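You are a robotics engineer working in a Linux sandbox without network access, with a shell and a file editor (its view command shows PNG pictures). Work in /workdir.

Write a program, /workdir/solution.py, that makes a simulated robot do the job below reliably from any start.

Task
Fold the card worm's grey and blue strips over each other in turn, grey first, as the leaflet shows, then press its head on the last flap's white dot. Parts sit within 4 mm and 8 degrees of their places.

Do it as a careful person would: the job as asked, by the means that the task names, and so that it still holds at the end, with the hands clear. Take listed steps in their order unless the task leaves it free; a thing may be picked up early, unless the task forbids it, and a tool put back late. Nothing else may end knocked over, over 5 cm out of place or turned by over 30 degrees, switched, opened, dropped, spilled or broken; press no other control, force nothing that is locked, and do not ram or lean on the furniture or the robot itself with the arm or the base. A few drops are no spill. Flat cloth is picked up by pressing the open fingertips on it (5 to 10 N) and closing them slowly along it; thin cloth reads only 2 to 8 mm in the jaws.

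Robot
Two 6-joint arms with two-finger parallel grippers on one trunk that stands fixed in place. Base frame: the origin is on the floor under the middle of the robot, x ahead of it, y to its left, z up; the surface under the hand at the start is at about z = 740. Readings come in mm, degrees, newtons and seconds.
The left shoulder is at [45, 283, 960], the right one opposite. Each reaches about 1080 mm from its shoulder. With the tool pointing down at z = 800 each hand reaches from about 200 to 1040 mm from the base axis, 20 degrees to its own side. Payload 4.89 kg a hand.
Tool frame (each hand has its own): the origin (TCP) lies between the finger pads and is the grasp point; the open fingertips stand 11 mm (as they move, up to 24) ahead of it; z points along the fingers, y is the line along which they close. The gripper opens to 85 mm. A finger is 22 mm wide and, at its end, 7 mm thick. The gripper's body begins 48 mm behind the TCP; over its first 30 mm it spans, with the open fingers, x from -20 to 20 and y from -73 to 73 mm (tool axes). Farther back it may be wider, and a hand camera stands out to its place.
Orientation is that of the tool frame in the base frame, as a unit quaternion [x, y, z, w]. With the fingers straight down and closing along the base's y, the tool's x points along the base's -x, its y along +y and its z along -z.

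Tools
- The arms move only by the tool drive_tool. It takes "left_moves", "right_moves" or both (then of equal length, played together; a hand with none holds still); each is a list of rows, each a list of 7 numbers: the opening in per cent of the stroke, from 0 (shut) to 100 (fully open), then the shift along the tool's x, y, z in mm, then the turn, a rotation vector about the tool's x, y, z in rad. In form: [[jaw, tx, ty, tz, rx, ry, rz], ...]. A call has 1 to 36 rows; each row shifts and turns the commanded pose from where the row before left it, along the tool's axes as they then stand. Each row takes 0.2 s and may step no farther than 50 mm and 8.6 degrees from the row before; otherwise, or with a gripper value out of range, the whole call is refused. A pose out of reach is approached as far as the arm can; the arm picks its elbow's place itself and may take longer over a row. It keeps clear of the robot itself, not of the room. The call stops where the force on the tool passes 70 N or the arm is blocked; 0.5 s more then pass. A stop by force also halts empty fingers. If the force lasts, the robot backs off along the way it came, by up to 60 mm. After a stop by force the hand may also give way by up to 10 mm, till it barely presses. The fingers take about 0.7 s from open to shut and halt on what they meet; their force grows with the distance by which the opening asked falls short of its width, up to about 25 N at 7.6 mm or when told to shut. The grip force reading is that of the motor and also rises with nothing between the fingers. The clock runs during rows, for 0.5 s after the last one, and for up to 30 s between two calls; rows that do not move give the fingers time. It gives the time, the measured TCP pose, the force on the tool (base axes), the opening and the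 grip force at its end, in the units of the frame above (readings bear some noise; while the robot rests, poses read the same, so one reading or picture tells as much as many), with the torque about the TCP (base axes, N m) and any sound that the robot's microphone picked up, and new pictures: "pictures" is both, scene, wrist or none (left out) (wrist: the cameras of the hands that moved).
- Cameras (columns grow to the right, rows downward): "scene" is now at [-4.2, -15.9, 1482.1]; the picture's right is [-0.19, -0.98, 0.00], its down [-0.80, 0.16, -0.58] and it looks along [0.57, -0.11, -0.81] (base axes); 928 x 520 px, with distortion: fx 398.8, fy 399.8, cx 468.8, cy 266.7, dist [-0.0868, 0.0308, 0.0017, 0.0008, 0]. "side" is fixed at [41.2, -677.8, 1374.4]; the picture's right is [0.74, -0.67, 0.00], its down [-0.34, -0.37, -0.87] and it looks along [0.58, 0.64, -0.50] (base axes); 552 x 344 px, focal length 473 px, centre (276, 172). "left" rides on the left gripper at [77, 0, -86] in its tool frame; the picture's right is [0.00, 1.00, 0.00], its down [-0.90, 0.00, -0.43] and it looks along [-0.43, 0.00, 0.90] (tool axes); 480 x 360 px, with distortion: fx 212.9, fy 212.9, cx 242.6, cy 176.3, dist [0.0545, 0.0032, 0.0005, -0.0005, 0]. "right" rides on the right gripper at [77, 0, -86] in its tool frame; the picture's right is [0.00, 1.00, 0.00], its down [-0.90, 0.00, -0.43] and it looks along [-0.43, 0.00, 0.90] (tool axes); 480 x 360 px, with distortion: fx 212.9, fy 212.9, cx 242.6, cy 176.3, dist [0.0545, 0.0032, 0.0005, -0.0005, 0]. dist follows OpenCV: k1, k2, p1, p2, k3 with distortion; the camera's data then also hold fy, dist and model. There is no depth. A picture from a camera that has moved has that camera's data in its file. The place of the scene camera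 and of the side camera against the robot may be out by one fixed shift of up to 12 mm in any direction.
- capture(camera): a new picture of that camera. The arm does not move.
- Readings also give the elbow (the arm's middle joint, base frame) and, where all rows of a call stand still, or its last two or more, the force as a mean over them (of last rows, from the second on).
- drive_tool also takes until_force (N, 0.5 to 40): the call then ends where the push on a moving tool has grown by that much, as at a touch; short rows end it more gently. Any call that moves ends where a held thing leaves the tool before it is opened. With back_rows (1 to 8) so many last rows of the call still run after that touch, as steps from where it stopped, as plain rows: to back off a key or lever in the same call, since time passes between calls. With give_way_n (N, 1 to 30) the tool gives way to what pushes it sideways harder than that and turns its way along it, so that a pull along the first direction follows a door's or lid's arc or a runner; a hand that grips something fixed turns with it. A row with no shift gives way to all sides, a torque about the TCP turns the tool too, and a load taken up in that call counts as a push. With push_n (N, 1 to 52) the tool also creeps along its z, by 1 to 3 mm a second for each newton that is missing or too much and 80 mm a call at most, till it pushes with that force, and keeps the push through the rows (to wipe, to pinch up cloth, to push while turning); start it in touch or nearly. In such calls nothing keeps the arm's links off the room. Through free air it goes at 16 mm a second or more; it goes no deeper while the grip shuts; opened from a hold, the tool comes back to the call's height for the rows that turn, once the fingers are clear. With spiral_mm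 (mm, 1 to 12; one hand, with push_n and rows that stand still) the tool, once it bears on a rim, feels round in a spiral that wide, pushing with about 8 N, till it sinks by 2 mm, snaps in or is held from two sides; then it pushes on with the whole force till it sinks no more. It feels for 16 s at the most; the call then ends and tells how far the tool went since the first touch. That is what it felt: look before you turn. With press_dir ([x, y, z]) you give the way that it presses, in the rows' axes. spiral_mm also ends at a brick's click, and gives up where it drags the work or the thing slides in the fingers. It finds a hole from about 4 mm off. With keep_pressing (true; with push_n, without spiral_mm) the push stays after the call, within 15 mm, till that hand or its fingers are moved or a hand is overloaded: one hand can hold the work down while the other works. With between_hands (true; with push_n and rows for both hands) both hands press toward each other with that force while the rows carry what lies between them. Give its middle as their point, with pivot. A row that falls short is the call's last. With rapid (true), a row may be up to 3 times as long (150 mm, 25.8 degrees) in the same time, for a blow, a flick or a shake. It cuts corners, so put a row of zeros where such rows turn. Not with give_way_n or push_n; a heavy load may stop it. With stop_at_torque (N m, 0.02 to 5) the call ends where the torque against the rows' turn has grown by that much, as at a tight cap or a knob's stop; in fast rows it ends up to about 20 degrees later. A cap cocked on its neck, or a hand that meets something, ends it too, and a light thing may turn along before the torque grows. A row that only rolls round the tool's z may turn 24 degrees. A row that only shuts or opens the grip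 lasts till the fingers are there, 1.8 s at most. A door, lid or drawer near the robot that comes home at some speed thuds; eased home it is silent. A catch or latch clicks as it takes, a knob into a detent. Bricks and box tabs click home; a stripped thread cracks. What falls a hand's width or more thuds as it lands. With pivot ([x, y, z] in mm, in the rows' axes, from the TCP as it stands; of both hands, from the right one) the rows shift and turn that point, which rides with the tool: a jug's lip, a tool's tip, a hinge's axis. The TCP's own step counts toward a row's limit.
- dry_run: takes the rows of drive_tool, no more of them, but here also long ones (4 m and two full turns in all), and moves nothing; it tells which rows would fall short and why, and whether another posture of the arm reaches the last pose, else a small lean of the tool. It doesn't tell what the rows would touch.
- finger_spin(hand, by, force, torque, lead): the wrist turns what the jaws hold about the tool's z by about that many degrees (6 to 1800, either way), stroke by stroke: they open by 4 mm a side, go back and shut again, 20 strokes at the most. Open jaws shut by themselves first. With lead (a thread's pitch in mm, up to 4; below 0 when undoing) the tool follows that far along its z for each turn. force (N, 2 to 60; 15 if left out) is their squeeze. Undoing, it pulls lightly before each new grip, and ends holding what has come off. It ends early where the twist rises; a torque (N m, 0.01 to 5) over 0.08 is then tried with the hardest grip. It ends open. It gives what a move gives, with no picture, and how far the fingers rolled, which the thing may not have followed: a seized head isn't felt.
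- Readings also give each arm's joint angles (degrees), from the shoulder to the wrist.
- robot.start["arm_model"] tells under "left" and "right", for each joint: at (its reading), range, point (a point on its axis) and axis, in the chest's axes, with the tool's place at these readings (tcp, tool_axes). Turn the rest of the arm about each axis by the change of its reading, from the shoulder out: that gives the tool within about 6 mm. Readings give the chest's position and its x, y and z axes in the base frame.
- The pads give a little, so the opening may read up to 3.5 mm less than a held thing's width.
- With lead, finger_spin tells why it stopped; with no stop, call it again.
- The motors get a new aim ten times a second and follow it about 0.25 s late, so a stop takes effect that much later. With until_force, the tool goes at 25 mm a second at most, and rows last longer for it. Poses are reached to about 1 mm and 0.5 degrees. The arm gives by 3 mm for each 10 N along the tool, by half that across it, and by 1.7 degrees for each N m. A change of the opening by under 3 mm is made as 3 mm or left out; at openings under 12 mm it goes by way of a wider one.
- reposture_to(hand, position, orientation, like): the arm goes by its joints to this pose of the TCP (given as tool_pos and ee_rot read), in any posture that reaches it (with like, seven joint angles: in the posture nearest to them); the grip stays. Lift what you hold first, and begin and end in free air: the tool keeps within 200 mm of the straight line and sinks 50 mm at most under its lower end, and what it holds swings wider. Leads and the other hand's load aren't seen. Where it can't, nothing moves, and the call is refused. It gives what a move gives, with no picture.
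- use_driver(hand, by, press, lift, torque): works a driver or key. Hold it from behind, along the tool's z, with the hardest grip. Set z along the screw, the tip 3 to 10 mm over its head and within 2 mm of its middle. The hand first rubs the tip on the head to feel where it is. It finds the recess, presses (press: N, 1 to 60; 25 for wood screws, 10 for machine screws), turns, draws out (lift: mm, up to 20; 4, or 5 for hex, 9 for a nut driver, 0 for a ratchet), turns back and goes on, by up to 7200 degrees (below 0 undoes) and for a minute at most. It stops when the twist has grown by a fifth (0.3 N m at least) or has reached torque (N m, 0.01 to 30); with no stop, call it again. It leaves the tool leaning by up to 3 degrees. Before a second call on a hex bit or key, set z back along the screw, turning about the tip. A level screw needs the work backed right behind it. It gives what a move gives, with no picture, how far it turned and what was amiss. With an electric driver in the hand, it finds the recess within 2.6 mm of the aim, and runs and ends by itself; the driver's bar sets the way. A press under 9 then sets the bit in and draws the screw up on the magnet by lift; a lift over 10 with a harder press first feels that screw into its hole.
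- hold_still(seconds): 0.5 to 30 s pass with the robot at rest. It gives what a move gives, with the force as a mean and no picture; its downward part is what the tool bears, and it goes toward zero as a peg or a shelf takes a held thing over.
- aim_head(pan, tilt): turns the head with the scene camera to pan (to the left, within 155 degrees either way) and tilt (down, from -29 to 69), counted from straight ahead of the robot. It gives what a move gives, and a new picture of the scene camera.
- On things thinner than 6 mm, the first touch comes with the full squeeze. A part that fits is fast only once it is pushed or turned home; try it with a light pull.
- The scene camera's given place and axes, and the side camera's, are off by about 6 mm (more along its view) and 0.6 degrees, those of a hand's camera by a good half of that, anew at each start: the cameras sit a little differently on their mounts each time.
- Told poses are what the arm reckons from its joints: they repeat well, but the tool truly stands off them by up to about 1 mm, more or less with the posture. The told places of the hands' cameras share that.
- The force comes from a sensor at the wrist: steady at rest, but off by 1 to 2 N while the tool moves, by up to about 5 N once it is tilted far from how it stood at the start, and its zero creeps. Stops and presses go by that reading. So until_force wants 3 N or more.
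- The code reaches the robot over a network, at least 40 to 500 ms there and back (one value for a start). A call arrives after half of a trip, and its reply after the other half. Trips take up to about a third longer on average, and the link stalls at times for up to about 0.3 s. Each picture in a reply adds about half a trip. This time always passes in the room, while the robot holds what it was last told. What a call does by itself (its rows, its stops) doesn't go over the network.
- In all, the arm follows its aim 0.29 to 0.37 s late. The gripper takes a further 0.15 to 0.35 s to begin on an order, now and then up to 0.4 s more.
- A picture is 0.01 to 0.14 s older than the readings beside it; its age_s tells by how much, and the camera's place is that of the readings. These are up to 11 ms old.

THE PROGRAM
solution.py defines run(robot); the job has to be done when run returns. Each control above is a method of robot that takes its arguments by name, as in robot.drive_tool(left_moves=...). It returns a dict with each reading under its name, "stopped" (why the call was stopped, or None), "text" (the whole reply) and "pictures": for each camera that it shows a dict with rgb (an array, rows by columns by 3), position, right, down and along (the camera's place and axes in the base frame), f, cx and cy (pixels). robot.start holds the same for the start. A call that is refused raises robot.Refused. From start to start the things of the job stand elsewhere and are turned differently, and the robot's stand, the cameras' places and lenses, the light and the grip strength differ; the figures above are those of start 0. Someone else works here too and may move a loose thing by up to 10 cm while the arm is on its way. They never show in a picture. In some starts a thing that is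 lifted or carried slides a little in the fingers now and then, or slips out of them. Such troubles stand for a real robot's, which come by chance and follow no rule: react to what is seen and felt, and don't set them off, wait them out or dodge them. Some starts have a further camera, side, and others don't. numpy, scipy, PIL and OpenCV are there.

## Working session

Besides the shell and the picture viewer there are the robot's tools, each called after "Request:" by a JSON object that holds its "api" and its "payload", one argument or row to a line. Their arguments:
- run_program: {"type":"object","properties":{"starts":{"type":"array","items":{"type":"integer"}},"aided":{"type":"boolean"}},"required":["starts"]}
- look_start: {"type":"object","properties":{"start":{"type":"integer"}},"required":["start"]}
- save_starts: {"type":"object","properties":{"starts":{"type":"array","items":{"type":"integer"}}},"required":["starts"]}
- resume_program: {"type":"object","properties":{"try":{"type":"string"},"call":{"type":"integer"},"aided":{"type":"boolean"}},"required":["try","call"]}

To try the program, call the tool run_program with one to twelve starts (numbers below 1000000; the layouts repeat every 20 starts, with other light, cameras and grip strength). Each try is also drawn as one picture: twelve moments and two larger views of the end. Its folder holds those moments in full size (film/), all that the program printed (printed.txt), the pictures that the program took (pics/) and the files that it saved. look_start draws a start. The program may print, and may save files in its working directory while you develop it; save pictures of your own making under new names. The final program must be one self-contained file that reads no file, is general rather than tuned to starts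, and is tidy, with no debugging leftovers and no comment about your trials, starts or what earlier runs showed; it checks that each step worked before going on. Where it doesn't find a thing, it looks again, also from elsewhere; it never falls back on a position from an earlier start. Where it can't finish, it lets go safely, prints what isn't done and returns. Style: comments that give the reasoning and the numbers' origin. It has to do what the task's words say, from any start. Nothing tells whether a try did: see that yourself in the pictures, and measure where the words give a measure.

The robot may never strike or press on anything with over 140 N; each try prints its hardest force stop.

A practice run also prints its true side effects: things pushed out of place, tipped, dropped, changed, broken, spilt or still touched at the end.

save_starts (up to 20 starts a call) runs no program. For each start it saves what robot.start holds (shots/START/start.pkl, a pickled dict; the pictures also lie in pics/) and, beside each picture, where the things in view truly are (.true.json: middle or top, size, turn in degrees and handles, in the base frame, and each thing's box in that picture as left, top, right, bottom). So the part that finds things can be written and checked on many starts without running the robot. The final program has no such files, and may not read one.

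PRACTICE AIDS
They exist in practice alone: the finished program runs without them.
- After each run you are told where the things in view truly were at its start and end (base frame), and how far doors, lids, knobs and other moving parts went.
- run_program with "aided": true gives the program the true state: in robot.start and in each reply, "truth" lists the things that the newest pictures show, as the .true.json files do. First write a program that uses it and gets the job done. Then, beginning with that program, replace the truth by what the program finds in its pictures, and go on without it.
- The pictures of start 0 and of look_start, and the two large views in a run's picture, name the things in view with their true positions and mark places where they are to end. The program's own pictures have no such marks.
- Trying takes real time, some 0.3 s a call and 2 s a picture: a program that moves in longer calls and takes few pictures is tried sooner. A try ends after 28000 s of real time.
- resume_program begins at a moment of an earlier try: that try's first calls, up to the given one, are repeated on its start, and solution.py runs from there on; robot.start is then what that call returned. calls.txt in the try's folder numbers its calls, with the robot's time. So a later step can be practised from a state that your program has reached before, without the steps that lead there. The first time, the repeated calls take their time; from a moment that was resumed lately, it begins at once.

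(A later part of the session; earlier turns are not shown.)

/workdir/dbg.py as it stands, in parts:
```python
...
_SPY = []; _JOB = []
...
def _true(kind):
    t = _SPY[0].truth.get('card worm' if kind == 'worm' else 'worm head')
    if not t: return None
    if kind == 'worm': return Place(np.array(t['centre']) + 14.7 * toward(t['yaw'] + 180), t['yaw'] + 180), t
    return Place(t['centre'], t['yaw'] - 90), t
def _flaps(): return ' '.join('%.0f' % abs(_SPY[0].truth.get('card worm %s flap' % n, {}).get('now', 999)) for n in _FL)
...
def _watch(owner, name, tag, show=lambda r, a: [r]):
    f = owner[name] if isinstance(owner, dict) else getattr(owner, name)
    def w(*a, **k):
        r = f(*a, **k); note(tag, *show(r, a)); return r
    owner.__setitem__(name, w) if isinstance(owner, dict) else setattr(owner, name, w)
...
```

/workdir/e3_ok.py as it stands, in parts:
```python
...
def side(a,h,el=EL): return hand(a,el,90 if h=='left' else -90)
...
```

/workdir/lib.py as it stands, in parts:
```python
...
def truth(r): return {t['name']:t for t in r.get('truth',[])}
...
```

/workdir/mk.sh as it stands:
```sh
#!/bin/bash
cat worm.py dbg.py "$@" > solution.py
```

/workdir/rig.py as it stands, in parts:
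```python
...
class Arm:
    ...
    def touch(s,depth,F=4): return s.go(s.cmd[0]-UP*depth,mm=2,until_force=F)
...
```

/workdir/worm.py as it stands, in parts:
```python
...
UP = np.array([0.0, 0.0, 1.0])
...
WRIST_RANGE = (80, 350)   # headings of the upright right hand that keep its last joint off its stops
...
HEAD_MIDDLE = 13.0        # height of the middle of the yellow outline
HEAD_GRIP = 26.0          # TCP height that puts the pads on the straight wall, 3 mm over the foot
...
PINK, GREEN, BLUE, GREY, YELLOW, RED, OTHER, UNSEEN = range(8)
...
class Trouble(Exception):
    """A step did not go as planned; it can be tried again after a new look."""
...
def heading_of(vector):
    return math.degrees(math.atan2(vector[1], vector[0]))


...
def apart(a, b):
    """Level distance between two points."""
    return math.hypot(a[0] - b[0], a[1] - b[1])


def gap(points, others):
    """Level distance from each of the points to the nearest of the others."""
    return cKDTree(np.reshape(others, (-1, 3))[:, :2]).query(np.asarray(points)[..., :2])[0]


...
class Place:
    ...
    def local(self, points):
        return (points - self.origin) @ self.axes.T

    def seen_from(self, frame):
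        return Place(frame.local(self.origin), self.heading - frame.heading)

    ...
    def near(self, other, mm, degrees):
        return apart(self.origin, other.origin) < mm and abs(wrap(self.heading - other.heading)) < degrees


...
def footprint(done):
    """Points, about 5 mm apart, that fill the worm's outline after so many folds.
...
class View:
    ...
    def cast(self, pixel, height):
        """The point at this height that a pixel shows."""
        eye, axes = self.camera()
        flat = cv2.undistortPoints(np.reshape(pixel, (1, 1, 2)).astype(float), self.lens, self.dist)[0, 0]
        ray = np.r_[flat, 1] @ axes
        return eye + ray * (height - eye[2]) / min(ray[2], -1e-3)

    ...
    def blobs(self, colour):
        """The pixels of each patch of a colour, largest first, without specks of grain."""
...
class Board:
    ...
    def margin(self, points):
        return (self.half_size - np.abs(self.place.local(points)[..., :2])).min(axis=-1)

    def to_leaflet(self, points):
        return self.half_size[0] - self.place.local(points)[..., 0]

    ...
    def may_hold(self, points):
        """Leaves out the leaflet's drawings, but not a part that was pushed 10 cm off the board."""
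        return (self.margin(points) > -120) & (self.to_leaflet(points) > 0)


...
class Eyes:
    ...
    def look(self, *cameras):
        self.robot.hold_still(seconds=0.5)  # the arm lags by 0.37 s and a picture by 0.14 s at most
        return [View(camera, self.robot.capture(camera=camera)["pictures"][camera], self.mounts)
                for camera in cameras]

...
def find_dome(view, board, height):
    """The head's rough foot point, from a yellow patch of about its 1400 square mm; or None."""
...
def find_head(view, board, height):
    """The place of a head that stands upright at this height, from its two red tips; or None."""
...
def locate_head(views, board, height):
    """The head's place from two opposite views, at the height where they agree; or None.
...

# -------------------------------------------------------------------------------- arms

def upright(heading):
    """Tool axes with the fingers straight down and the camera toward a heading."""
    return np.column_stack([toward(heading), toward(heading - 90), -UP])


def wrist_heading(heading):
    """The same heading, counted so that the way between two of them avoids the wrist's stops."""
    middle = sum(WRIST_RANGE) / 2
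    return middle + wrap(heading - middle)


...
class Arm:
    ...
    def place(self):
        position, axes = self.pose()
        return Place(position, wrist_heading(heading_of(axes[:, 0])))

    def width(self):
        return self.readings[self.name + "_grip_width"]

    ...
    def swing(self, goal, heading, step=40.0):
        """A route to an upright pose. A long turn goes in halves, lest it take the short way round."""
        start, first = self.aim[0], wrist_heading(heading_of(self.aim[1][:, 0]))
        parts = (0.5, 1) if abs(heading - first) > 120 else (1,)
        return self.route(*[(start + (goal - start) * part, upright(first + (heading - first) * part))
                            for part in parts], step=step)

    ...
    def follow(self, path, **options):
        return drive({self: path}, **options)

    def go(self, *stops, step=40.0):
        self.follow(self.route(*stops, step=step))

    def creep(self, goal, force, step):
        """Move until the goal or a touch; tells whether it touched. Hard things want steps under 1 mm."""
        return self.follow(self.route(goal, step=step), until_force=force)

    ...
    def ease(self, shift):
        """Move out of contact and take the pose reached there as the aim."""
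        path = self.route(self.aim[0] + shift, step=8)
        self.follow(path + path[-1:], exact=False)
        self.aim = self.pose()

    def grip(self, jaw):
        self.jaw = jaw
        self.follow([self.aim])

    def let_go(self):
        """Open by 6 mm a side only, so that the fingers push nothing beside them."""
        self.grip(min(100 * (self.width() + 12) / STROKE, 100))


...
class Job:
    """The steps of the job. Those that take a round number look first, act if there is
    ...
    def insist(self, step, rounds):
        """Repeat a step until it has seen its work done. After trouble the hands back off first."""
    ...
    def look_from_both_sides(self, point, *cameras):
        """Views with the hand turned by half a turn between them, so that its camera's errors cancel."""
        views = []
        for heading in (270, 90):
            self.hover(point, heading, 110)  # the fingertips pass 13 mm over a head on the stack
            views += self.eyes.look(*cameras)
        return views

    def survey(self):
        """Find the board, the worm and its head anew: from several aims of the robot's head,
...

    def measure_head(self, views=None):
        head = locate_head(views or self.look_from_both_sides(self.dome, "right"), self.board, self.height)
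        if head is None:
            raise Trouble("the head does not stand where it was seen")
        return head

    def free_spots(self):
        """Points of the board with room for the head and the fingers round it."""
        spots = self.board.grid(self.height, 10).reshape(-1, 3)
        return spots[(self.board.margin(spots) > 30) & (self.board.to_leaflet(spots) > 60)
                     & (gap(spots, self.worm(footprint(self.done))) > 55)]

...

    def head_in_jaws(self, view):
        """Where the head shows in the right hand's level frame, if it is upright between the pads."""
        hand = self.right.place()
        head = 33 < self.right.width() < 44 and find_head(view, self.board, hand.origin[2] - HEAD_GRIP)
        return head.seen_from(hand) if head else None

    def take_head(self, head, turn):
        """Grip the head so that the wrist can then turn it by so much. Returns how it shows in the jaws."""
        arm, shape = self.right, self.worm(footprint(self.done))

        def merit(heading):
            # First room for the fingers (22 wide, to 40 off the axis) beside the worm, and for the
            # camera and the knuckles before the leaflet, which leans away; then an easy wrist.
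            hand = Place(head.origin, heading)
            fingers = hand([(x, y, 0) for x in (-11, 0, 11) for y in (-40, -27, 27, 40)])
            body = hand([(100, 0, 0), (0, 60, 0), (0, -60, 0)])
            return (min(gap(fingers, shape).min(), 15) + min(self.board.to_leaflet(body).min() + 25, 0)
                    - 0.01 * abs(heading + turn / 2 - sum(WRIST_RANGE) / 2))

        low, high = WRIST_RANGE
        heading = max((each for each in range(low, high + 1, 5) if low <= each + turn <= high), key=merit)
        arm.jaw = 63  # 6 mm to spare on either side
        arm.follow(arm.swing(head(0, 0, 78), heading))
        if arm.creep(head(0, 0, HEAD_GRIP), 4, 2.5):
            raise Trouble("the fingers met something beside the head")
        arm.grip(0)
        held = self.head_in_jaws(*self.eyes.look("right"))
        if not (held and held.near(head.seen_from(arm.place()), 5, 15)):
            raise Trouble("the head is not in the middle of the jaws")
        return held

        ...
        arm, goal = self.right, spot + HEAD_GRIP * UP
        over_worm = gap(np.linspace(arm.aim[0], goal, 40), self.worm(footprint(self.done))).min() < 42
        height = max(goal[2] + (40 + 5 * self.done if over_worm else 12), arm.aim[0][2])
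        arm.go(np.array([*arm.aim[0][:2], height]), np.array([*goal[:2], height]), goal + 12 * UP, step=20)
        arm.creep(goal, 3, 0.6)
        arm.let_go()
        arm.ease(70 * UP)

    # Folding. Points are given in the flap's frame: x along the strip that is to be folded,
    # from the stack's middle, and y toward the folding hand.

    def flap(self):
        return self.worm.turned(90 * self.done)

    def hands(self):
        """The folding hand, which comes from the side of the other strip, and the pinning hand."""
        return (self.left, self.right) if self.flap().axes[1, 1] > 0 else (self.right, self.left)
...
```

View /workdir/runs/035_start14/film.png

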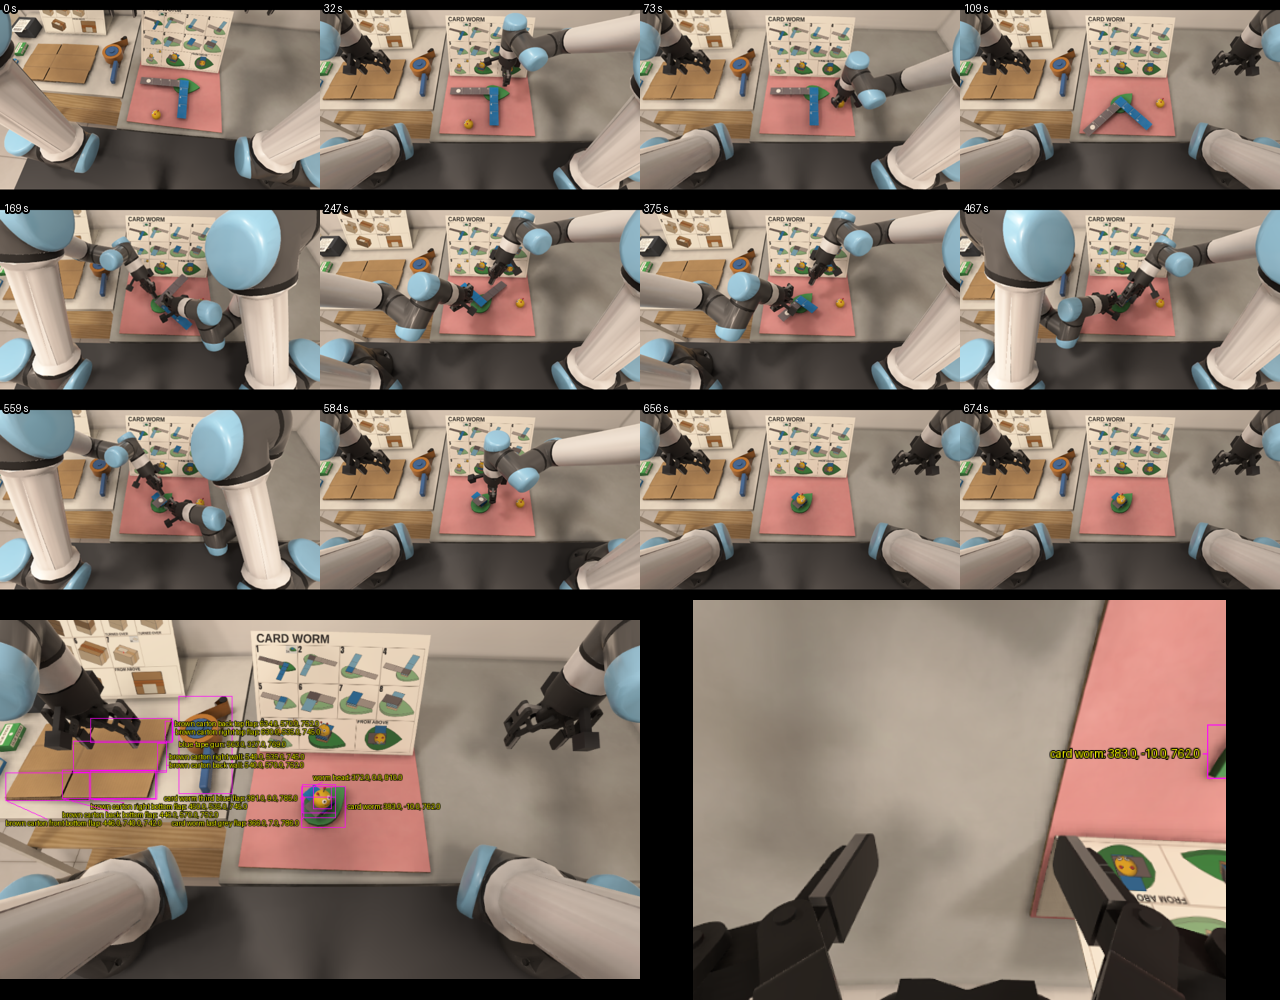

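```bash
cd /workdir && cp worm.py worm_v2.py && ls runs/035_start14 && grep -n "angle\|worm" runs/035_start14/trace.txt | head -60
```

```text
calls.txt
film
film.png
log.pkl
pics
printed.txt
solution.py
trace.txt
8:9 23.4 hover<look_from_both_sides<measure_worm r  | L [380.0, 398.9, 999.6] [-0.8, -1.1, 0.5] 85.2 | R [460.4, -17.8, 879.2] [-0.4, 0.2, 0.1] 85.2
9:10 24.4 hover<look_from_both_sides<measure_worm r  | L [380.0, 398.8, 999.6] [-0.6, -1.1, 0.7] 85.2 | R [460.0, -17.7, 859.5] [-0.7, 0.6, -0.1] 85.2
10:11 25.4 look<look_from_both_sides<measure_worm seconds=0.5  | L [380.0, 398.9, 999.6] [-0.9, -1.0, 0.5] 85.2 | R [459.9, -17.9, 859.6] [-1.1, -0.1, -0.1] 85.2
11:14 31.2 hover<look_from_both_sides<measure_worm r  | L [380.0, 398.9, 999.6] [-0.8, -0.9, 0.6] 85.2 | R [459.6, -108.0, 859.8] [0.2, -0.1, -0.5] 85.2
12:15 32.2 look<look_from_both_sides<measure_worm seconds=0.5  | L [380.0, 398.9, 999.6] [-0.9, -1.0, 0.7] 85.2 | R [459.6, -107.9, 859.8] [-0.2, -0.2, -0.5] 85.2
13:   # worm (435.0 -65.1 749.0 87.9) err 0.5 -0.8 -0.1
34:40 82.9 hover<move_worm<arrange r  | L [379.9, 399.0, 999.6] [-0.6, -0.5, 0.1] 85.2 | R [433.6, -62.3, 879.3] [0.1, -0.6, -0.1] 84.7
35:41 84.0 hover<move_worm<arrange r  | L [380.0, 398.8, 999.6] [-0.8, -1.2, 0.0] 85.2 | R [433.8, -62.1, 838.5] [-0.4, -0.2, -0.3] 84.7
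36:42 85.1 look<move_worm<arrange seconds=0.5  | L [380.0, 398.8, 999.6] [-0.7, -1.1, -0.1] 85.2 | R [433.8, -62.1, 838.7] [-0.8, 0.2, 0.0] 84.7
37:   # worm (434.8 -65.0 749.0 88.5) err 0.3 -0.7 0.5
38:45 87.1 go<move_worm<arrange r  | L [380.1, 398.8, 999.6] [-0.5, -1.1, 0.2] 85.2 | R [434.3, -106.7, 813.3] [0.1, 0.1, 0.4] 84.7
39:46 91.4 creep<move_worm<arrange r,until_force=4  | L [380.0, 398.9, 999.6] [-0.5, -1.1, 0.2] 85.2 | R [434.2, -106.3, 768.6] [-0.9, -0.5, -0.2] 84.7
40:47 93.4 grip<move_worm<arrange r  | L [380.0, 398.9, 999.6] [-0.7, -1.3, 0.2] 85.2 | R [434.2, -106.3, 768.7] [-0.9, -0.2, -0.7] 72.5
41:48 96.7 go<move_worm<arrange r  | L [380.0, 398.9, 999.6] [-0.5, -1.2, 0.1] 85.2 | R [402.2, -29.3, 772.7] [0.1, -0.4, -1.0] 72.5
42:49 98.8 creep<move_worm<arrange r,until_force=3  | L [380.0, 398.9, 999.6] [-0.4, -1.5, 0.1] 85.2 | R [402.2, -29.2, 768.7] [-0.4, -0.6, -0.5] 72.5
43:50 100.1 grip<let_go<move_worm r  | L [380.0, 398.9, 999.6] [-0.5, -1.2, 0.1] 85.2 | R [402.2, -29.1, 768.7] [-0.5, -0.2, 0.1] 84.7
44:51 103.4 ease<move_worm<arrange r  | L [380.0, 398.9, 999.6] [-0.7, -1.0, 0.2] 85.2 | R [402.2, -29.4, 859.0] [0.0, 0.0, -1.1] 84.7
47:55 112.4 hover<look_from_both_sides<measure_worm r  | L [380.0, 398.9, 999.6] [-0.4, -1.2, 0.6] 85.2 | R [373.4, 44.6, 877.6] [-0.3, -0.2, 0.1] 84.7
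48:56 113.4 hover<look_from_both_sides<measure_worm r  | L [380.1, 398.8, 999.6] [-0.4, -1.4, 0.2] 85.2 | R [374.2, 44.9, 858.0] [-1.0, -0.7, 0.2] 84.7
49:57 114.4 look<look_from_both_sides<measure_worm seconds=0.5  | L [380.0, 398.8, 999.6] [-0.4, -1.3, 0.4] 85.2 | R [374.2, 44.9, 858.1] [-0.5, -0.5, 0.4] 84.7
50:60 120.2 hover<look_from_both_sides<measure_worm r  | L [380.0, 398.9, 999.6] [-0.5, -1.1, 0.0] 85.2 | R [373.9, -45.9, 857.7] [-0.4, 0.2, -0.1] 84.7
51:61 121.3 look<look_from_both_sides<measure_worm seconds=0.5  | L [380.0, 398.8, 999.6] [-0.5, -1.1, 0.4] 85.2 | R [373.8, -45.8, 857.7] [-0.7, -0.2, -0.1] 84.7
52:   # worm (372.3 1.0 749.0 134.6) err -0.3 -0.4 -0.4
58:   # worm (372.3 0.2 749.0 133.9) err -0.3 -1.2 -1.1
82:   # worm (373.1 0.5 749.0 134.6) err 0.5 -0.9 -0.4
83:   # angle 185.0 | 184 1 2 0 0 0 0
89:   # worm (373.0 0.1 749.0 134.8) err 0.3 -1.3 -0.2
113:   # worm (373.0 0.6 749.0 135.3) err 0.4 -0.8 0.3
114:   # angle 187.0 | 184 180 2 0 0 0 0
120:   # worm (372.9 0.2 749.0 133.7) err 0.3 -1.2 -1.3
144:   # worm (372.2 0.0 749.0 134.4) err 0.6 -0.4 -0.6
145:   # angle 171.0 | 179 179 170 0 2 0 1
151:   # worm (372.4 0.6 749.0 134.8) err 0.8 0.2 -0.2
175:   # worm (372.7 0.1 749.0 135.1) err 0.0 -0.3 0.1
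176:   # angle 166.0 | 179 178 177 166 1 0 1
182:   # worm (372.5 -0.2 749.0 134.4) err -0.1 -0.6 -0.6
206:   # worm (373.5 0.1 749.0 135.0) err -0.1 -0.3 0.0
207:   # angle 177.0 | 179 178 178 177 174 0 0
213:   # worm (373.7 -0.1 749.0 134.7) err 0.1 -0.5 -0.3
237:   # worm (373.6 0.4 749.0 135.0) err 0.0 0.0 -0.0
238:   # angle 168.0 | 179 178 178 177 176 169 0
244:   # worm (373.5 0.2 749.0 133.0) err -0.2 -0.1 -2.0
268:   # worm (372.7 -0.6 749.0 134.7) err 0.1 -0.9 -0.3
269:   # angle 161.0 | 179 178 178 177 177 176 164
272:291 575.2 hover<look_from_both_sides<measure_worm r  | L [378.3, 399.3, 1001.7] [0.5, -1.5, -0.6] 84.7 | R [370.5, 45.2, 879.2] [0.0, -0.3, -0.6] 85.2
273:292 576.1 hover<look_from_both_sides<measure_worm r  | L [378.4, 399.0, 1001.7] [0.3, -1.4, -0.6] 84.7 | R [371.2, 44.9, 859.3] [-0.3, 0.0, -0.2] 85.2
274:293 577.2 look<look_from_both_sides<measure_worm seconds=0.5  | L [378.4, 399.1, 1001.8] [0.3, -1.5, -0.5] 84.7 | R [371.2, 44.9, 859.3] [-0.2, 0.3, -0.6] 85.2
275:296 583.0 hover<look_from_both_sides<measure_worm r  | L [378.4, 399.0, 1001.8] [0.3, -1.5, -0.4] 84.7 | R [370.8, -45.2, 859.2] [0.2, -0.2, -0.2] 85.2
276:297 584.0 look<look_from_both_sides<measure_worm seconds=0.5  | L [378.4, 399.0, 1001.8] [0.3, -1.1, -0.5] 84.7 | R [370.8, -45.3, 859.1] [0.5, 0.1, -0.5] 85.2
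277:   # worm (372.7 -0.4 749.0 134.8) err 0.1 -0.8 -0.2
291:   # worm (372.8 -0.2 749.0 135.0) err 0.2 -0.6 0.0
300:   # worm (372.7 -0.3 749.0 134.6) err 0.0 -0.7 -0.4
308:   # worm (367.0 6.2 749.0 135.0) err 0.4 0.8 -0.0
315:337 660.0 hover<look_from_both_sides<measure_worm r  | L [378.4, 399.3, 1001.7] [-0.6, -1.1, -0.2] 84.7 | R [370.3, 46.1, 878.7] [0.1, 0.4, -0.6] 85.2
316:338 660.9 hover<look_from_both_sides<measure_worm r  | L [378.4, 399.0, 1001.7] [0.1, -1.1, -0.2] 84.7 | R [371.2, 46.1, 858.8] [-0.2, -0.4, -0.2] 85.2
317:339 662.0 look<look_from_both_sides<measure_worm seconds=0.5  | L [378.4, 399.0, 1001.7] [-0.4, -1.3, 0.0] 84.7 | R [371.2, 46.0, 858.9] [-0.4, -0.8, -0.3] 85.2
318:342 667.8 hover<look_from_both_sides<measure_worm r  | L [378.4, 399.1, 1001.8] [-0.2, -1.5, 0.1] 84.7 | R [370.8, -44.2, 858.4] [-0.3, 0.2, 0.2] 85.2
319:343 668.9 look<look_from_both_sides<measure_worm seconds=0.5  | L [378.4, 399.1, 1001.7] [-0.2, -1.1, 0.2] 84.7 | R [370.8, -44.3, 858.2] [-0.1, 0.6, 0.0] 85.2
320:   # worm (372.5 -0.3 749.0 134.8) err -0.1 -0.6 -0.2
```

```bash
cd /workdir && cat > f1.py <<'EOF'

def tr(tag):
    _SPY[0].hold_still(seconds=1.5); _SPY[0].capture(camera='scene'); _SPY[0].capture(camera='right')
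    t = _SPY[0].truth['worm head']; W = _true('worm')[0]
    print(tag, 'head in worm', np.round(W.local(np.array(t['centre'], float))[:2]), t['foot_top_z'], 'tilt', t['tilt'], 'yaw', t['yaw'], '|', _flaps())
    return t
def MAIN(robot):
    job = Job(robot); job.insist(job.calibrate, 4); job.insist(job.arrange, 12)
    arm = job.right
    home = job.dome.copy()
    tests = [('board12', None, 12), ('board40', None, 40), ('board66', None, 66), ('leaf edge', (-40, -32), 40), ('leaf', (-45, 0), 40), ('strip mid', (70, 0), 40), ('strip edge', (70, -17), 40), ('strip far', (150, 5), 40)]
    for name, at, h in tests:
        try:
            job.survey(); job.take_head(job.measure_head(), 0)
        except Trouble as e:
            print('cannot take', e); break
        p = home if at is None else job.worm(*at, 0)
        z = job.height + HEAD_GRIP + h
        arm.go(np.array([*arm.aim[0][:2], max(z, job.height + 70)]), np.array([*p[:2], max(z, job.height + 70)]), np.array([*p[:2], z]), step=20)
        arm.grip(75); arm.ease(70 * UP)
        t = tr(name)
QUIET = ('worm', 'angle', 'board', 'jaws')
EOF
./mk.sh f1.py
```

```text
(no output)
```

Request:
{"api": "run_program", "payload": {
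  "starts": [0],
  "aided": true
}}

```text
start 0: the program ran to its end; ended at 318 s after 158 calls; force stops 0; side effects: none; picture: runs/036_start0/film.png
truly, at the start (base frame, mm): card worm middle [552.0, -39.0, 762.0], turned -100.0 degrees; worm head middle [450.0, -123.0, 772.0], turned -58.0 degrees; card worm last grey flap middle [587.0, 162.0, 766.0], turned to -0.0 degrees (shut -180.0, open 0.0); card worm third grey flap middle [578.0, 108.0, 769.0], turned to -0.0 degrees (shut 180.0, open 0.0); blue tape gun middle [664.0, 327.0, 769.0], turned 5.0 degrees; card worm second grey flap middle [570.0, 64.0, 771.0], turned to -0.7 degrees (shut -180.0, open 0.0); card worm first grey flap middle [562.0, 20.0, 773.0], turned to -2.2 degrees (shut 180.0, open 0.0); concertina leaflet middle [744.0, -40.0, 882.0], turned -91.0 degrees; card worm first blue flap middle [510.0, -17.0, 773.0], turned to -0.6 degrees (shut 180.0, open 0.0); card worm second blue flap middle [466.0, -9.0, 773.0], turned to -0.0 degrees (shut -180.0, open 0.0); card worm third blue flap middle [409.0, 1.0, 772.0], turned to -0.0 degrees (shut 180.0, open 0.0); concertina project board middle [585.0, -38.0, 744.0], turned -91.0 degrees
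truly, at the end (base frame, mm): card worm middle [487.0, -9.0, 762.0], turned -46.0 degrees; worm head middle [578.0, 18.0, 766.0], turned -78.0 degrees; concertina project board middle [585.0, -38.0, 744.0], turned -91.0 degrees; card worm first blue flap middle [445.0, -30.0, 773.0], turned to -0.8 degrees (shut 180.0, open 0.0); card worm first grey flap middle [446.0, 33.0, 773.0], turned to -2.8 degrees (shut 180.0, open 0.0); concertina leaflet middle [744.0, -40.0, 882.0], turned -91.0 degrees; card worm second blue flap middle [413.0, -62.0, 773.0], turned to -0.1 degrees (shut -180.0, open 0.0); card worm second grey flap middle [414.0, 65.0, 770.0], turned to -2.2 degrees (shut -180.0, open 0.0); card worm third blue flap middle [372.0, -102.0, 772.0], turned to -0.0 degrees (shut 180.0, open 0.0); card worm third grey flap middle [383.0, 97.0, 766.0], turned to -0.5 degrees (shut 180.0, open 0.0); card worm last grey flap middle [345.0, 136.0, 760.0], turned to -0.0 degrees (shut -180.0, open 0.0); brown carton right bottom flap middle [550.0, 535.0, 745.0], turned to -0.0 degrees (shut 90.0, open 0.0); brown carton back bottom flap middle [546.0, 570.0, 752.0], turned to 0.0 degrees (shut 90.0, open 0.0); brown carton right wall middle [640.0, 535.0, 745.0], turned to 2.0 degrees (shut 90.0, open 0.0); blue tape gun middle [664.0, 327.0, 769.0], turned 5.0 degrees; brown carton back wall middle [640.0, 570.0, 752.0], turned to 178.0 degrees (shut 90.0, open 0.0)
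truly, parts that move: card worm last grey flap turns from -180 (shut) to 0 (open) degrees: -0 at the start, -0 to -0 on the way, -0 at the end; card worm third grey flap turns from 180 (shut) to 0 (open) degrees: -0 at the start, -0.5 to -0 on the way, -0.5 at the end; card worm second grey flap turns from -180 (shut) to 0 (open) degrees: -0.7 at the start, -2.2 to -0.7 on the way, -2.2 at the end; card worm first grey flap turns from 180 (shut) to 0 (open) degrees: -2.2 at the start, -2.8 to -2.2 on the way, -2.8 at the end; card worm first blue flap turns from 180 (shut) to 0 (open) degrees: -0.6 at the start, -0.8 to -0.6 on the way, -0.8 at the end; card worm second blue flap turns from -180 (shut) to 0 (open) degrees: -0 at the start, -0.1 to -0 on the way, -0.1 at the end; card worm third blue flap turns from 180 (shut) to 0 (open) degrees: -0 at the start, -0 to -0 on the way, -0 at the end; brown carton right bottom flap turns from 90 (shut) to 0 (open) degrees: -0 at the start, -0 to -0 on the way, -0 at the end
42 91s head (449.8 -122.8 748.9 -148.4) err -0.2 0.2 -0.4
73 154s head (477.9 -196.5 748.9 -148.5) err -0.1 0.5 0.5
board12 head in worm [-140.  139.] [749.0, 795.0] tilt 0 yaw -64.0 | 3 1 2 0 0 0 0
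94 194s head (475.2 -195.4 748.9 -153.7) err 0.2 0.6 0.3
board40 head in worm [-135.  136.] [749.0, 795.0] tilt 0 yaw -64.0 | 3 1 2 0 0 0 0
115 233s head (474.1 -189.5 748.9 -153.4) err 0.1 0.5 0.6
board66 head in worm [-150.  133.] [749.0, 795.0] tilt 0 yaw -64.0 | 3 1 2 0 0 0 0
136 273s head (486.0 -198.8 748.9 -153.8) err 0.0 0.2 0.2
leaf edge head in worm [-58. -84.] [732.0, 799.0] tilt 100 yaw -78.0 | 3 1 2 0 0 0 0
157 317s head None
cannot take the head does not stand where it was seen
END 3 1 2 0 0 0 0 head [-58.5 -84.2] z [732.0, 799.0] yaw -32.0 tilt 100
```

```bash
cd /workdir && ls runs/036_start0/pics | tail -6 && python3 -c "
import cv2,glob
fs=sorted(glob.glob('runs/036_start0/pics/*right.png'))[-2:]
ims=[cv2.resize(cv2.imread(f),None,fx=1.5,fy=1.5,interpolation=cv2.INTER_CUBIC) for f in fs]
cv2.imwrite('v.png',cv2.hconcat(ims))"
```

```text
182_right.json
182_right.png
185_right.json
185_right.png
186_scene.json
186_scene.png
```

View /workdir/v.png

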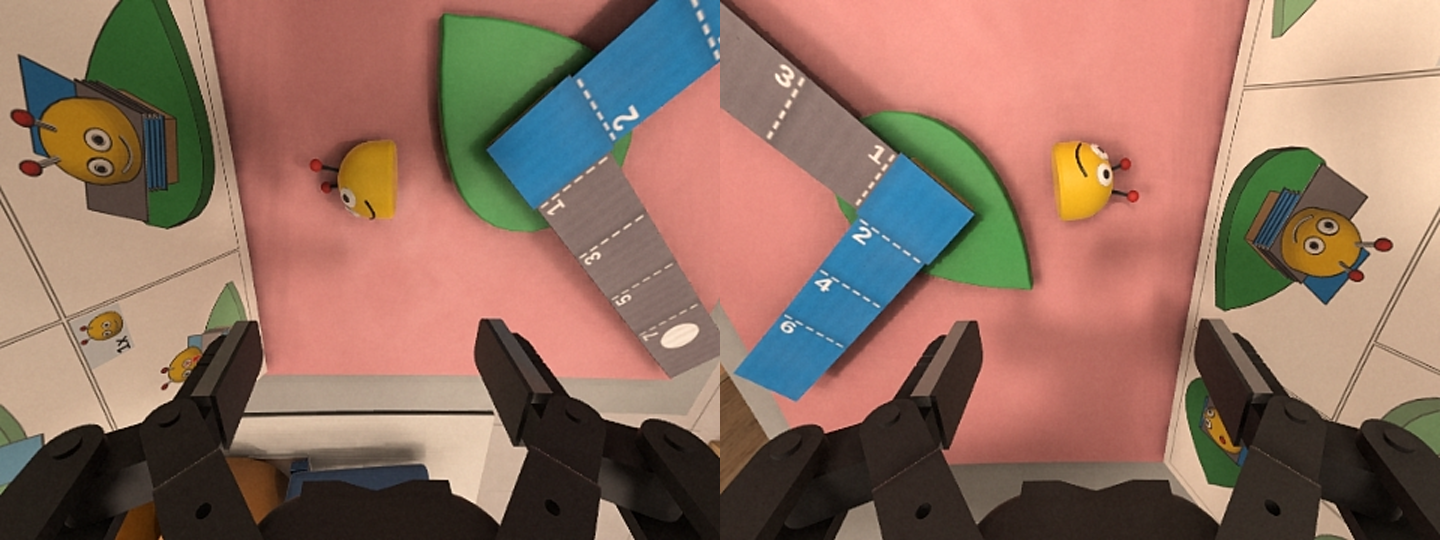

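```bash
cd /workdir && python3 - <<'EOF'
s = open('worm.py').read()

s = s.replace('''# -------------------------------------------------------------------------------- arms
''', '''def locate_fallen_head(views, board, height):
    """The middle of a head in any posture, and the level step from there to its red tips; or None."""
    pairs = [[find_dome(view, board, height + level) for view in views] for level in range(-12, 56, 2)]
    pairs = [(one, other) for one, other in pairs if one is not None and other is not None and apart(one, other) < 4]
    if not pairs:
        return None
    middle = np.mean(min(pairs, key=lambda pair: apart(*pair)), axis=0) + HEAD_MIDDLE * UP
    tips = [view.cast(blob.mean(axis=0), middle[2]) for view in views for blob in view.blobs(RED)]
    tips = [tip for tip in tips if apart(tip, middle) < 42 and board.may_hold(tip)]
    return (middle, np.mean(tips, axis=0) - middle) if tips else None


# -------------------------------------------------------------------------------- arms
''')

s = s.replace('''    def measure_head(self, views=None):
        head = locate_head(views or self.look_from_both_sides(self.dome, "right"), self.board, self.height)
        if head is None:
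            raise Trouble("the head does not stand where it was seen")
        return head
''', '''    def measure_head(self, views=None):
        """The place of the upright head. One that has fallen over is stood up for the next round."""
        views = views or self.look_from_both_sides(self.dome, "right")
        head = locate_head(views, self.board, self.height)
        if head:
            return head
        fallen = not self.glued and locate_fallen_head(views, self.board, self.height)
        if fallen:
            self.stand_head_up(*fallen)
        raise Trouble("the head did not stand upright where it was seen")
''')

old = s[s.index('        arm.jaw = 63  # 6 mm to spare on either side'):s.index('    # Folding. Points are given')]
new = '''        self.grip_head(head(0, 0, HEAD_GRIP), heading)
        held = self.head_in_jaws(*self.eyes.look("right"))
        if not (held and held.near(head.seen_from(arm.place()), 5, 15)):
            raise Trouble("the head is not in the middle of the jaws")
        return held

    def grip_head(self, point, heading, slack=0):
        """Come down round the head and shut the jaws. A touch may end the way so much early."""
        arm = self.right
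        arm.jaw = 63  # 6 mm to spare on either side
        arm.follow(arm.swing(point + 52 * UP, heading))
        if arm.creep(point, 4, 2.5) and arm.aim[0][2] >= point[2] + slack:
            raise Trouble("the fingers met something beside the head")
        arm.grip(0)
        if not self.holds_head():
            raise Trouble("the head is not in the jaws")

    def put_head_down(self, spot, heading=None, tilt=0):
        """Carry the head to a spot of the board, only as high as its way asks, and set it down by touch.

        Given a heading, the hand first turns to it and tilts by so much, camera up.
        """
        arm, goal = self.right, spot + HEAD_GRIP * UP
        over_worm = gap(np.linspace(arm.aim[0], goal, 40), self.worm(footprint(self.done))).min() < 42
        height = max(goal[2] + (40 + 5 * self.done if over_worm else 12), arm.aim[0][2] + 4)
        arm.go(np.array([*arm.aim[0][:2], height]), np.array([*goal[:2], height]), step=20)
        if heading is not None:
            arm.follow(arm.swing(arm.aim[0], heading))
            arm.go((arm.aim[0], upright(heading) @ Rotation.from_euler("y", tilt, degrees=True).as_matrix()))
        arm.go(goal + 12 * UP, step=20)
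        arm.creep(goal, 3, 0.6)
        arm.let_go()
        arm.ease(70 * UP)

    def stand_head_up(self, middle, lean):
        """Take a head that leans on the worm or lies on its side across its foot, and stand it on the board.

        It lies at 100 degrees and falls onto its foot from under 55, so a tilt of the hand by 65 will do.
        The hand can tilt that far only with its camera up, which must be on the feelers' side.
        """
        lying = np.linalg.norm(lean) > 23  # the tips are 31 from the middle, so this is over 45 degrees
        heading = wrist_heading(heading_of(lean))
        in_range = WRIST_RANGE[0] <= heading <= WRIST_RANGE[1]
        self.grip_head(middle - 0.15 * lean + 9 * UP, heading if in_range else wrist_heading(heading + 180), 10)
        # Room for the head to rock, and for the tilted hand, which reaches 120 mm to the right of it.
        spots, shape = self.free_spots(), self.worm(footprint(self.done))
        room = np.min([gap(spots - (0, right, 0), shape) for right in (0, 60, 120)]
                      + [self.board.margin(spots), self.board.to_leaflet(spots) - 40], axis=0)
        spot = spots[np.argmax(np.minimum(room, 70) - 0.02 * gap(spots, middle))]
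        if not lying:
            self.put_head_down(spot)
        elif in_range:
            self.put_head_down(spot, 90, 65)
        else:
            self.put_head_down(spot, 330)  # still lying, but turned so that the next grip can tilt it

'''
s = s.replace(old, new)
s = s.replace('''    def head_in_jaws(self, view):
        """Where the head shows in the right hand's level frame, if it is upright between the pads."""
        hand = self.right.place()
        head = 33 < self.right.width() < 44 and find_head(view, self.board, hand.origin[2] - HEAD_GRIP)
''', '''    def holds_head(self):
        return 33 < self.right.width() < 44  # 42 across, less where the pads give or bear on the dome

    def head_in_jaws(self, view):
        """Where the head shows in the right hand's level frame, if it is upright between the pads."""
        hand = self.right.place()
        head = self.holds_head() and find_head(view, self.board, hand.origin[2] - HEAD_GRIP)
''')
open('worm.py', 'w').write(s)
EOF
cat >> dbg.py <<'EOF'
_watch(globals(), 'locate_fallen_head', 'fallen', lambda r, a: [r and np.round(r, 1).tolist(), 'true', [_SPY[0].truth.get('worm head', {}).get(k) for k in ('centre', 'tilt')]])
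EOF
cat > f1.py <<'EOF'

def tr(tag):
    _SPY[0].hold_still(seconds=1.5); _SPY[0].capture(camera='scene'); _SPY[0].capture(camera='right')
    t = _SPY[0].truth['worm head']; W = _true('worm')[0]
    print(tag, np.round(W.local(np.array(t['centre'], float))), 'tilt', t['tilt'], '|', _flaps())
    return t
def MAIN(robot):
    job = Job(robot); job.insist(job.calibrate, 4); job.insist(job.arrange, 12)
    arm = job.right
    def take(_):
        job.survey(); job.take_head(job.measure_head(), 0); return True
    for name, at, h in TESTS:
        job.insist(take, 6)
        p = job.worm(*at, 0)
        z = job.height + HEAD_GRIP + h
        arm.go(np.array([*arm.aim[0][:2], max(z, job.height + 70)]), np.array([*p[:2], max(z, job.height + 70)]), np.array([*p[:2], z]), step=20)
        arm.grip(75); arm.ease(70 * UP)
        tr('DROP ' + name)
        try: job.insist(job.arrange, 8)
        except GiveUp as e: print('GIVEUP', e); break
        tr('  after')
TESTS = [('leaf edge', (-40, -32), 40), ('leaf', (-50, 0), 40), ('strip mid', (70, 0), 40), ('strip edge', (70, -17), 40), ('strip far', (150, 5), 40), ('blue edge', (20, 100), 40), ('leaf edge2', (-40, 38), 40)]
QUIET = ('worm', 'angle', 'board', 'jaws', 'head')
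EOF
./mk.sh f1.py; python3 -c "
from scipy.spatial.transform import Rotation
import worm, numpy as np
print(np.round(worm.upright(90) @ Rotation.from_euler('y', 65, degrees=True).as_matrix(),2))"
```

```text
[[ 0.    1.    0.  ]
 [ 0.42  0.    0.91]
 [ 0.91  0.   -0.42]]
```

Request:
{"api": "run_program", "payload": {
  "starts": [0,14],
  "aided": true
}}

```text
start 0: the program ran to its end; ended at 655 s after 298 calls; force stops 0; side effects: none; picture: runs/037_start0/film.png
truly, at the start (base frame, mm): card worm middle [552.0, -39.0, 762.0], turned -100.0 degrees; worm head middle [450.0, -123.0, 772.0], turned -58.0 degrees; card worm last grey flap middle [587.0, 162.0, 766.0], turned to -0.0 degrees (shut -180.0, open 0.0); card worm third grey flap middle [578.0, 108.0, 769.0], turned to -0.0 degrees (shut 180.0, open 0.0); blue tape gun middle [664.0, 327.0, 769.0], turned 5.0 degrees; card worm second grey flap middle [570.0, 64.0, 771.0], turned to -0.7 degrees (shut -180.0, open 0.0); card worm first grey flap middle [562.0, 20.0, 773.0], turned to -2.2 degrees (shut 180.0, open 0.0); concertina leaflet middle [744.0, -40.0, 882.0], turned -91.0 degrees; card worm first blue flap middle [510.0, -17.0, 773.0], turned to -0.6 degrees (shut 180.0, open 0.0); card worm second blue flap middle [466.0, -9.0, 773.0], turned to -0.0 degrees (shut -180.0, open 0.0); card worm third blue flap middle [409.0, 1.0, 772.0], turned to -0.0 degrees (shut 180.0, open 0.0); concertina project board middle [585.0, -38.0, 744.0], turned -91.0 degrees
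truly, at the end (base frame, mm): card worm middle [485.0, -10.0, 762.0], turned -46.0 degrees; worm head middle [508.0, -35.0, 784.0], turned -11.0 degrees; card worm first blue flap middle [442.0, -31.0, 773.0], turned to -0.8 degrees (shut 180.0, open 0.0); card worm first grey flap middle [443.0, 33.0, 773.0], turned to -2.8 degrees (shut 180.0, open 0.0); card worm second blue flap middle [410.0, -62.0, 773.0], turned to -0.1 degrees (shut -180.0, open 0.0); concertina project board middle [585.0, -38.0, 744.0], turned -91.0 degrees; card worm second grey flap middle [411.0, 65.0, 770.0], turned to -2.2 degrees (shut -180.0, open 0.0); card worm third blue flap middle [369.0, -102.0, 772.0], turned to -0.0 degrees (shut 180.0, open 0.0); card worm third grey flap middle [380.0, 97.0, 766.0], turned to -0.4 degrees (shut 180.0, open 0.0); concertina leaflet middle [744.0, -40.0, 882.0], turned -91.0 degrees; card worm last grey flap middle [342.0, 136.0, 760.0], turned to -0.0 degrees (shut -180.0, open 0.0); brown carton right bottom flap middle [550.0, 535.0, 745.0], turned to -0.0 degrees (shut 90.0, open 0.0); brown carton back bottom flap middle [546.0, 570.0, 752.0], turned to 0.0 degrees (shut 90.0, open 0.0); brown carton right wall middle [640.0, 535.0, 745.0], turned to 2.0 degrees (shut 90.0, open 0.0); blue tape gun middle [664.0, 327.0, 769.0], turned 5.0 degrees; brown carton back wall middle [640.0, 570.0, 752.0], turned to 178.0 degrees (shut 90.0, open 0.0)
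truly, parts that move: card worm last grey flap turns from -180 (shut) to 0 (open) degrees: -0 at the start, -0 to -0 on the way, -0 at the end; card worm third grey flap turns from 180 (shut) to 0 (open) degrees: -0 at the start, -0.4 to -0 on the way, -0.4 at the end; card worm second grey flap turns from -180 (shut) to 0 (open) degrees: -0.7 at the start, -2.2 to -0.7 on the way, -2.2 at the end; card worm first grey flap turns from 180 (shut) to 0 (open) degrees: -2.2 at the start, -2.8 to -2.2 on the way, -2.8 at the end; card worm first blue flap turns from 180 (shut) to 0 (open) degrees: -0.6 at the start, -0.8 to -0.6 on the way, -0.8 at the end; card worm second blue flap turns from -180 (shut) to 0 (open) degrees: -0 at the start, -0.1 to -0 on the way, -0.1 at the end; card worm third blue flap turns from 180 (shut) to 0 (open) degrees: -0 at the start, -0 to -0 on the way, -0 at the end; brown carton right bottom flap turns from 90 (shut) to 0 (open) degrees: -0 at the start, -0 to -0 on the way, -0 at the end
DROP leaf edge [-52. -81.   4.] tilt 100 | 3 1 2 0 0 0 0
94 196s fallen [[559.6,15.6,765.9],[26.2,9.2,0.0]] true [[569.0,19.0,766.0],100]
106 230s TROUBLE the head did not stand upright where it was seen
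116 251s fallen [[534.7,-124.6,763.9],[-24.2,13.0,0.0]] true [[526.0,-121.0,766.0],100]
129 284s TROUBLE the head did not stand upright where it was seen
  after [-143.  135.   10.] tilt 0 | 3 1 2 0 0 0 0
DROP leaf [-49.   1.  22.] tilt 0 | 3 1 2 0 0 0 0
199 424s TROUBLE the fingers met something beside the head
213 456s TROUBLE the fingers met something beside the head
227 490s TROUBLE the fingers met something beside the head
241 524s TROUBLE the fingers met something beside the head
255 557s TROUBLE the fingers met something beside the head
269 590s TROUBLE the fingers met something beside the head
283 622s TROUBLE the fingers met something beside the head
297 655s TROUBLE the fingers met something beside the head
GIVEUP the fingers met something beside the head
END 3 1 2 0 0 0 0 head [-48.7   0.8] z [761.0, 807.0] yaw 35.0 tilt 0

start 14: the program ran to its end; ended at 1137 s after 605 calls; force stops 0; side effects: none; picture: runs/037_start14/film.png
truly, at the start (base frame, mm): card worm middle [434.0, -79.0, 762.0], turned -92.0 degrees; worm head middle [263.0, 57.0, 772.0], turned 147.0 degrees; blue tape gun middle [563.0, 327.0, 769.0], turned 5.0 degrees; card worm last grey flap middle [440.0, 125.0, 766.0], turned to -0.0 degrees (shut -180.0, open 0.0); concertina leaflet middle [639.0, -41.0, 882.0], turned -92.0 degrees; card worm third grey flap middle [438.0, 70.0, 769.0], turned to -0.0 degrees (shut 180.0, open 0.0); card worm second grey flap middle [437.0, 25.0, 771.0], turned to -0.6 degrees (shut -180.0, open 0.0); card worm first grey flap middle [436.0, -20.0, 773.0], turned to -2.1 degrees (shut 180.0, open 0.0); concertina project board middle [480.0, -36.0, 744.0], turned -92.0 degrees; brown carton right wall middle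 [540.0, 535.0, 745.0], turned to 2.0 degrees (shut 90.0, open 0.0); brown carton right top flap middle [630.0, 535.0, 745.0], turned to -0.0 degrees (shut 90.0, open 0.0); card worm first blue flap middle [389.0, -63.0, 774.0], turned to -0.5 degrees (shut 180.0, open 0.0); brown carton right bottom flap middle [450.0, 535.0, 745.0], turned to -0.0 degrees (shut 90.0, open 0.0)
truly, at the end (base frame, mm): card worm middle [382.0, -9.0, 762.0], turned -48.0 degrees; worm head middle [373.0, -193.0, 772.0], turned -65.0 degrees; card worm first blue flap middle [340.0, -28.0, 769.0], turned to -12.4 degrees (shut 180.0, open 0.0); card worm second blue flap middle [307.0, -58.0, 763.0], turned to 8.1 degrees (shut -180.0, open 0.0); card worm first grey flap middle [343.0, 34.0, 768.0], turned to -16.0 degrees (shut 180.0, open 0.0); card worm third blue flap middle [264.0, -96.0, 759.0], turned to 0.8 degrees (shut 180.0, open 0.0); concertina project board middle [480.0, -36.0, 744.0], turned -92.0 degrees; card worm second grey flap middle [314.0, 66.0, 759.0], turned to 10.6 degrees (shut -180.0, open 0.0); card worm third grey flap middle [284.0, 100.0, 755.0], turned to 0.7 degrees (shut 180.0, open 0.0); card worm last grey flap middle [247.0, 140.0, 752.0], turned to 1.2 degrees (shut -180.0, open 0.0); concertina leaflet middle [639.0, -41.0, 882.0], turned -92.0 degrees; brown carton right bottom flap middle [450.0, 535.0, 745.0], turned to -0.0 degrees (shut 90.0, open 0.0); brown carton back bottom flap middle [446.0, 570.0, 752.0], turned to 0.0 degrees (shut 90.0, open 0.0); blue tape gun middle [563.0, 327.0, 769.0], turned 5.0 degrees; brown carton right wall middle [540.0, 535.0, 745.0], turned to 2.0 degrees (shut 90.0, open 0.0); brown carton back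 wall middle [540.0, 570.0, 752.0], turned to 178.0 degrees (shut 90.0, open 0.0)
truly, parts that move: card worm last grey flap turns from -180 (shut) to 0 (open) degrees: -0 at the start, -0 to 2.2 on the way, 1.2 at the end; card worm third grey flap turns from 180 (shut) to 0 (open) degrees: -0 at the start, -0 to 9.8 on the way, 0.7 at the end; card worm second grey flap turns from -180 (shut) to 0 (open) degrees: -0.6 at the start, -0.7 to 27.6 on the way, 10.6 at the end; card worm first grey flap turns from 180 (shut) to 0 (open) degrees: -2.1 at the start, -30 to -2.1 on the way, -16 at the end; brown carton right wall turns from 90 (shut) to 0 (open) degrees: 2 at the start, 2 to 2 on the way, 2 at the end; brown carton right top flap turns from 90 (shut) to 0 (open) degrees: -0 at the start, -0 to -0 on the way, -0 at the end; card worm first blue flap turns from 180 (shut) to 0 (open) degrees: -0.5 at the start, -28 to -0.5 on the way, -12.4 at the end; brown carton right bottom flap turns from 90 (shut) to 0 (open) degrees: -0 at the start, -0 to -0 on the way, -0 at the end
DROP leaf edge [-54. -42.  17.] tilt 31 | 2 1 1 0 0 0 0
95 179s fallen [[431.2,-9.0,761.9],[18.9,2.4,0.0]] true [[439.0,-7.0,779.0],31]
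99 192s TROUBLE the fingers met something beside the head
109 208s fallen [[431.2,-9.1,761.9],[18.8,2.2,0.0]] true [[439.0,-7.0,779.0],31]
113 221s TROUBLE the fingers met something beside the head
123 239s fallen [[431.2,-9.0,763.9],[18.4,2.2,0.0]] true [[439.0,-7.0,779.0],31]
133 263s TROUBLE the head did not stand upright where it was seen
  after [-132.  134.   10.] tilt 0 | 2 1 1 0 0 0 0
DROP leaf [-48.  -0.  22.] tilt 0 | 2 1 1 0 0 0 0
  after [-134.  135.   10.] tilt 0 | 2 1 1 0 0 0 0
DROP strip mid [88. -2. 17.] tilt 11 | 20 1 9 0 10 0 1
255 477s fallen [[312.1,65.2,761.9],[-7.7,3.1,0.0]] true [[310.0,68.0,779.0],11]
265 501s TROUBLE the head did not stand upright where it was seen
  after [-144.  121.   10.] tilt 0 | 16 1 10 0 1 0 1
DROP strip edge [ 77. -32.  16.] tilt 25 | 22 1 15 0 4 0 2
331 617s fallen [[340.3,78.6,759.9],[5.2,14.3,0.0]] true [[343.0,85.0,778.0],25]
335 631s TROUBLE the fingers met something beside the head
345 649s fallen [[340.1,78.9,759.9],[4.1,14.0,0.0]] true [[343.0,85.0,778.0],24]
355 678s TROUBLE the head did not stand upright where it was seen
  after [-145.  120.   10.] tilt 0 | 16 1 11 0 1 0 1
DROP strip far [150.   4.  12.] tilt 1 | 21 1 12 0 8 0 1
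  after [-144.  118.   10.] tilt 0 | 17 1 11 0 1 0 1
DROP blue edge [ 37. 103.  17.] tilt 36 | 17 10 11 0 1 2 1
477 895s fallen [[275.4,-39.6,765.9],[-20.0,12.2,0.0]] true [[269.0,-34.0,779.0],36]
490 927s TROUBLE the head did not stand upright where it was seen
  after [-146.  121.   10.] tilt 0 | 16 5 11 1 1 1 1
DROP leaf edge2 [-56.  94.   4.] tilt 98 | 16 4 11 0 1 1 1
556 1041s fallen [[338.9,-89.0,765.9],[-18.1,-25.1,0.0]] true [[334.0,-97.0,766.0],98]
569 1077s TROUBLE the head did not stand upright where it was seen
  after [-145.  130.   10.] tilt 0 | 16 12 11 8 1 1 1
END 16 12 11 8 1 1 1 head [-145.4  129.8] z [749.0, 795.0] yaw -17.0 tilt 0
```

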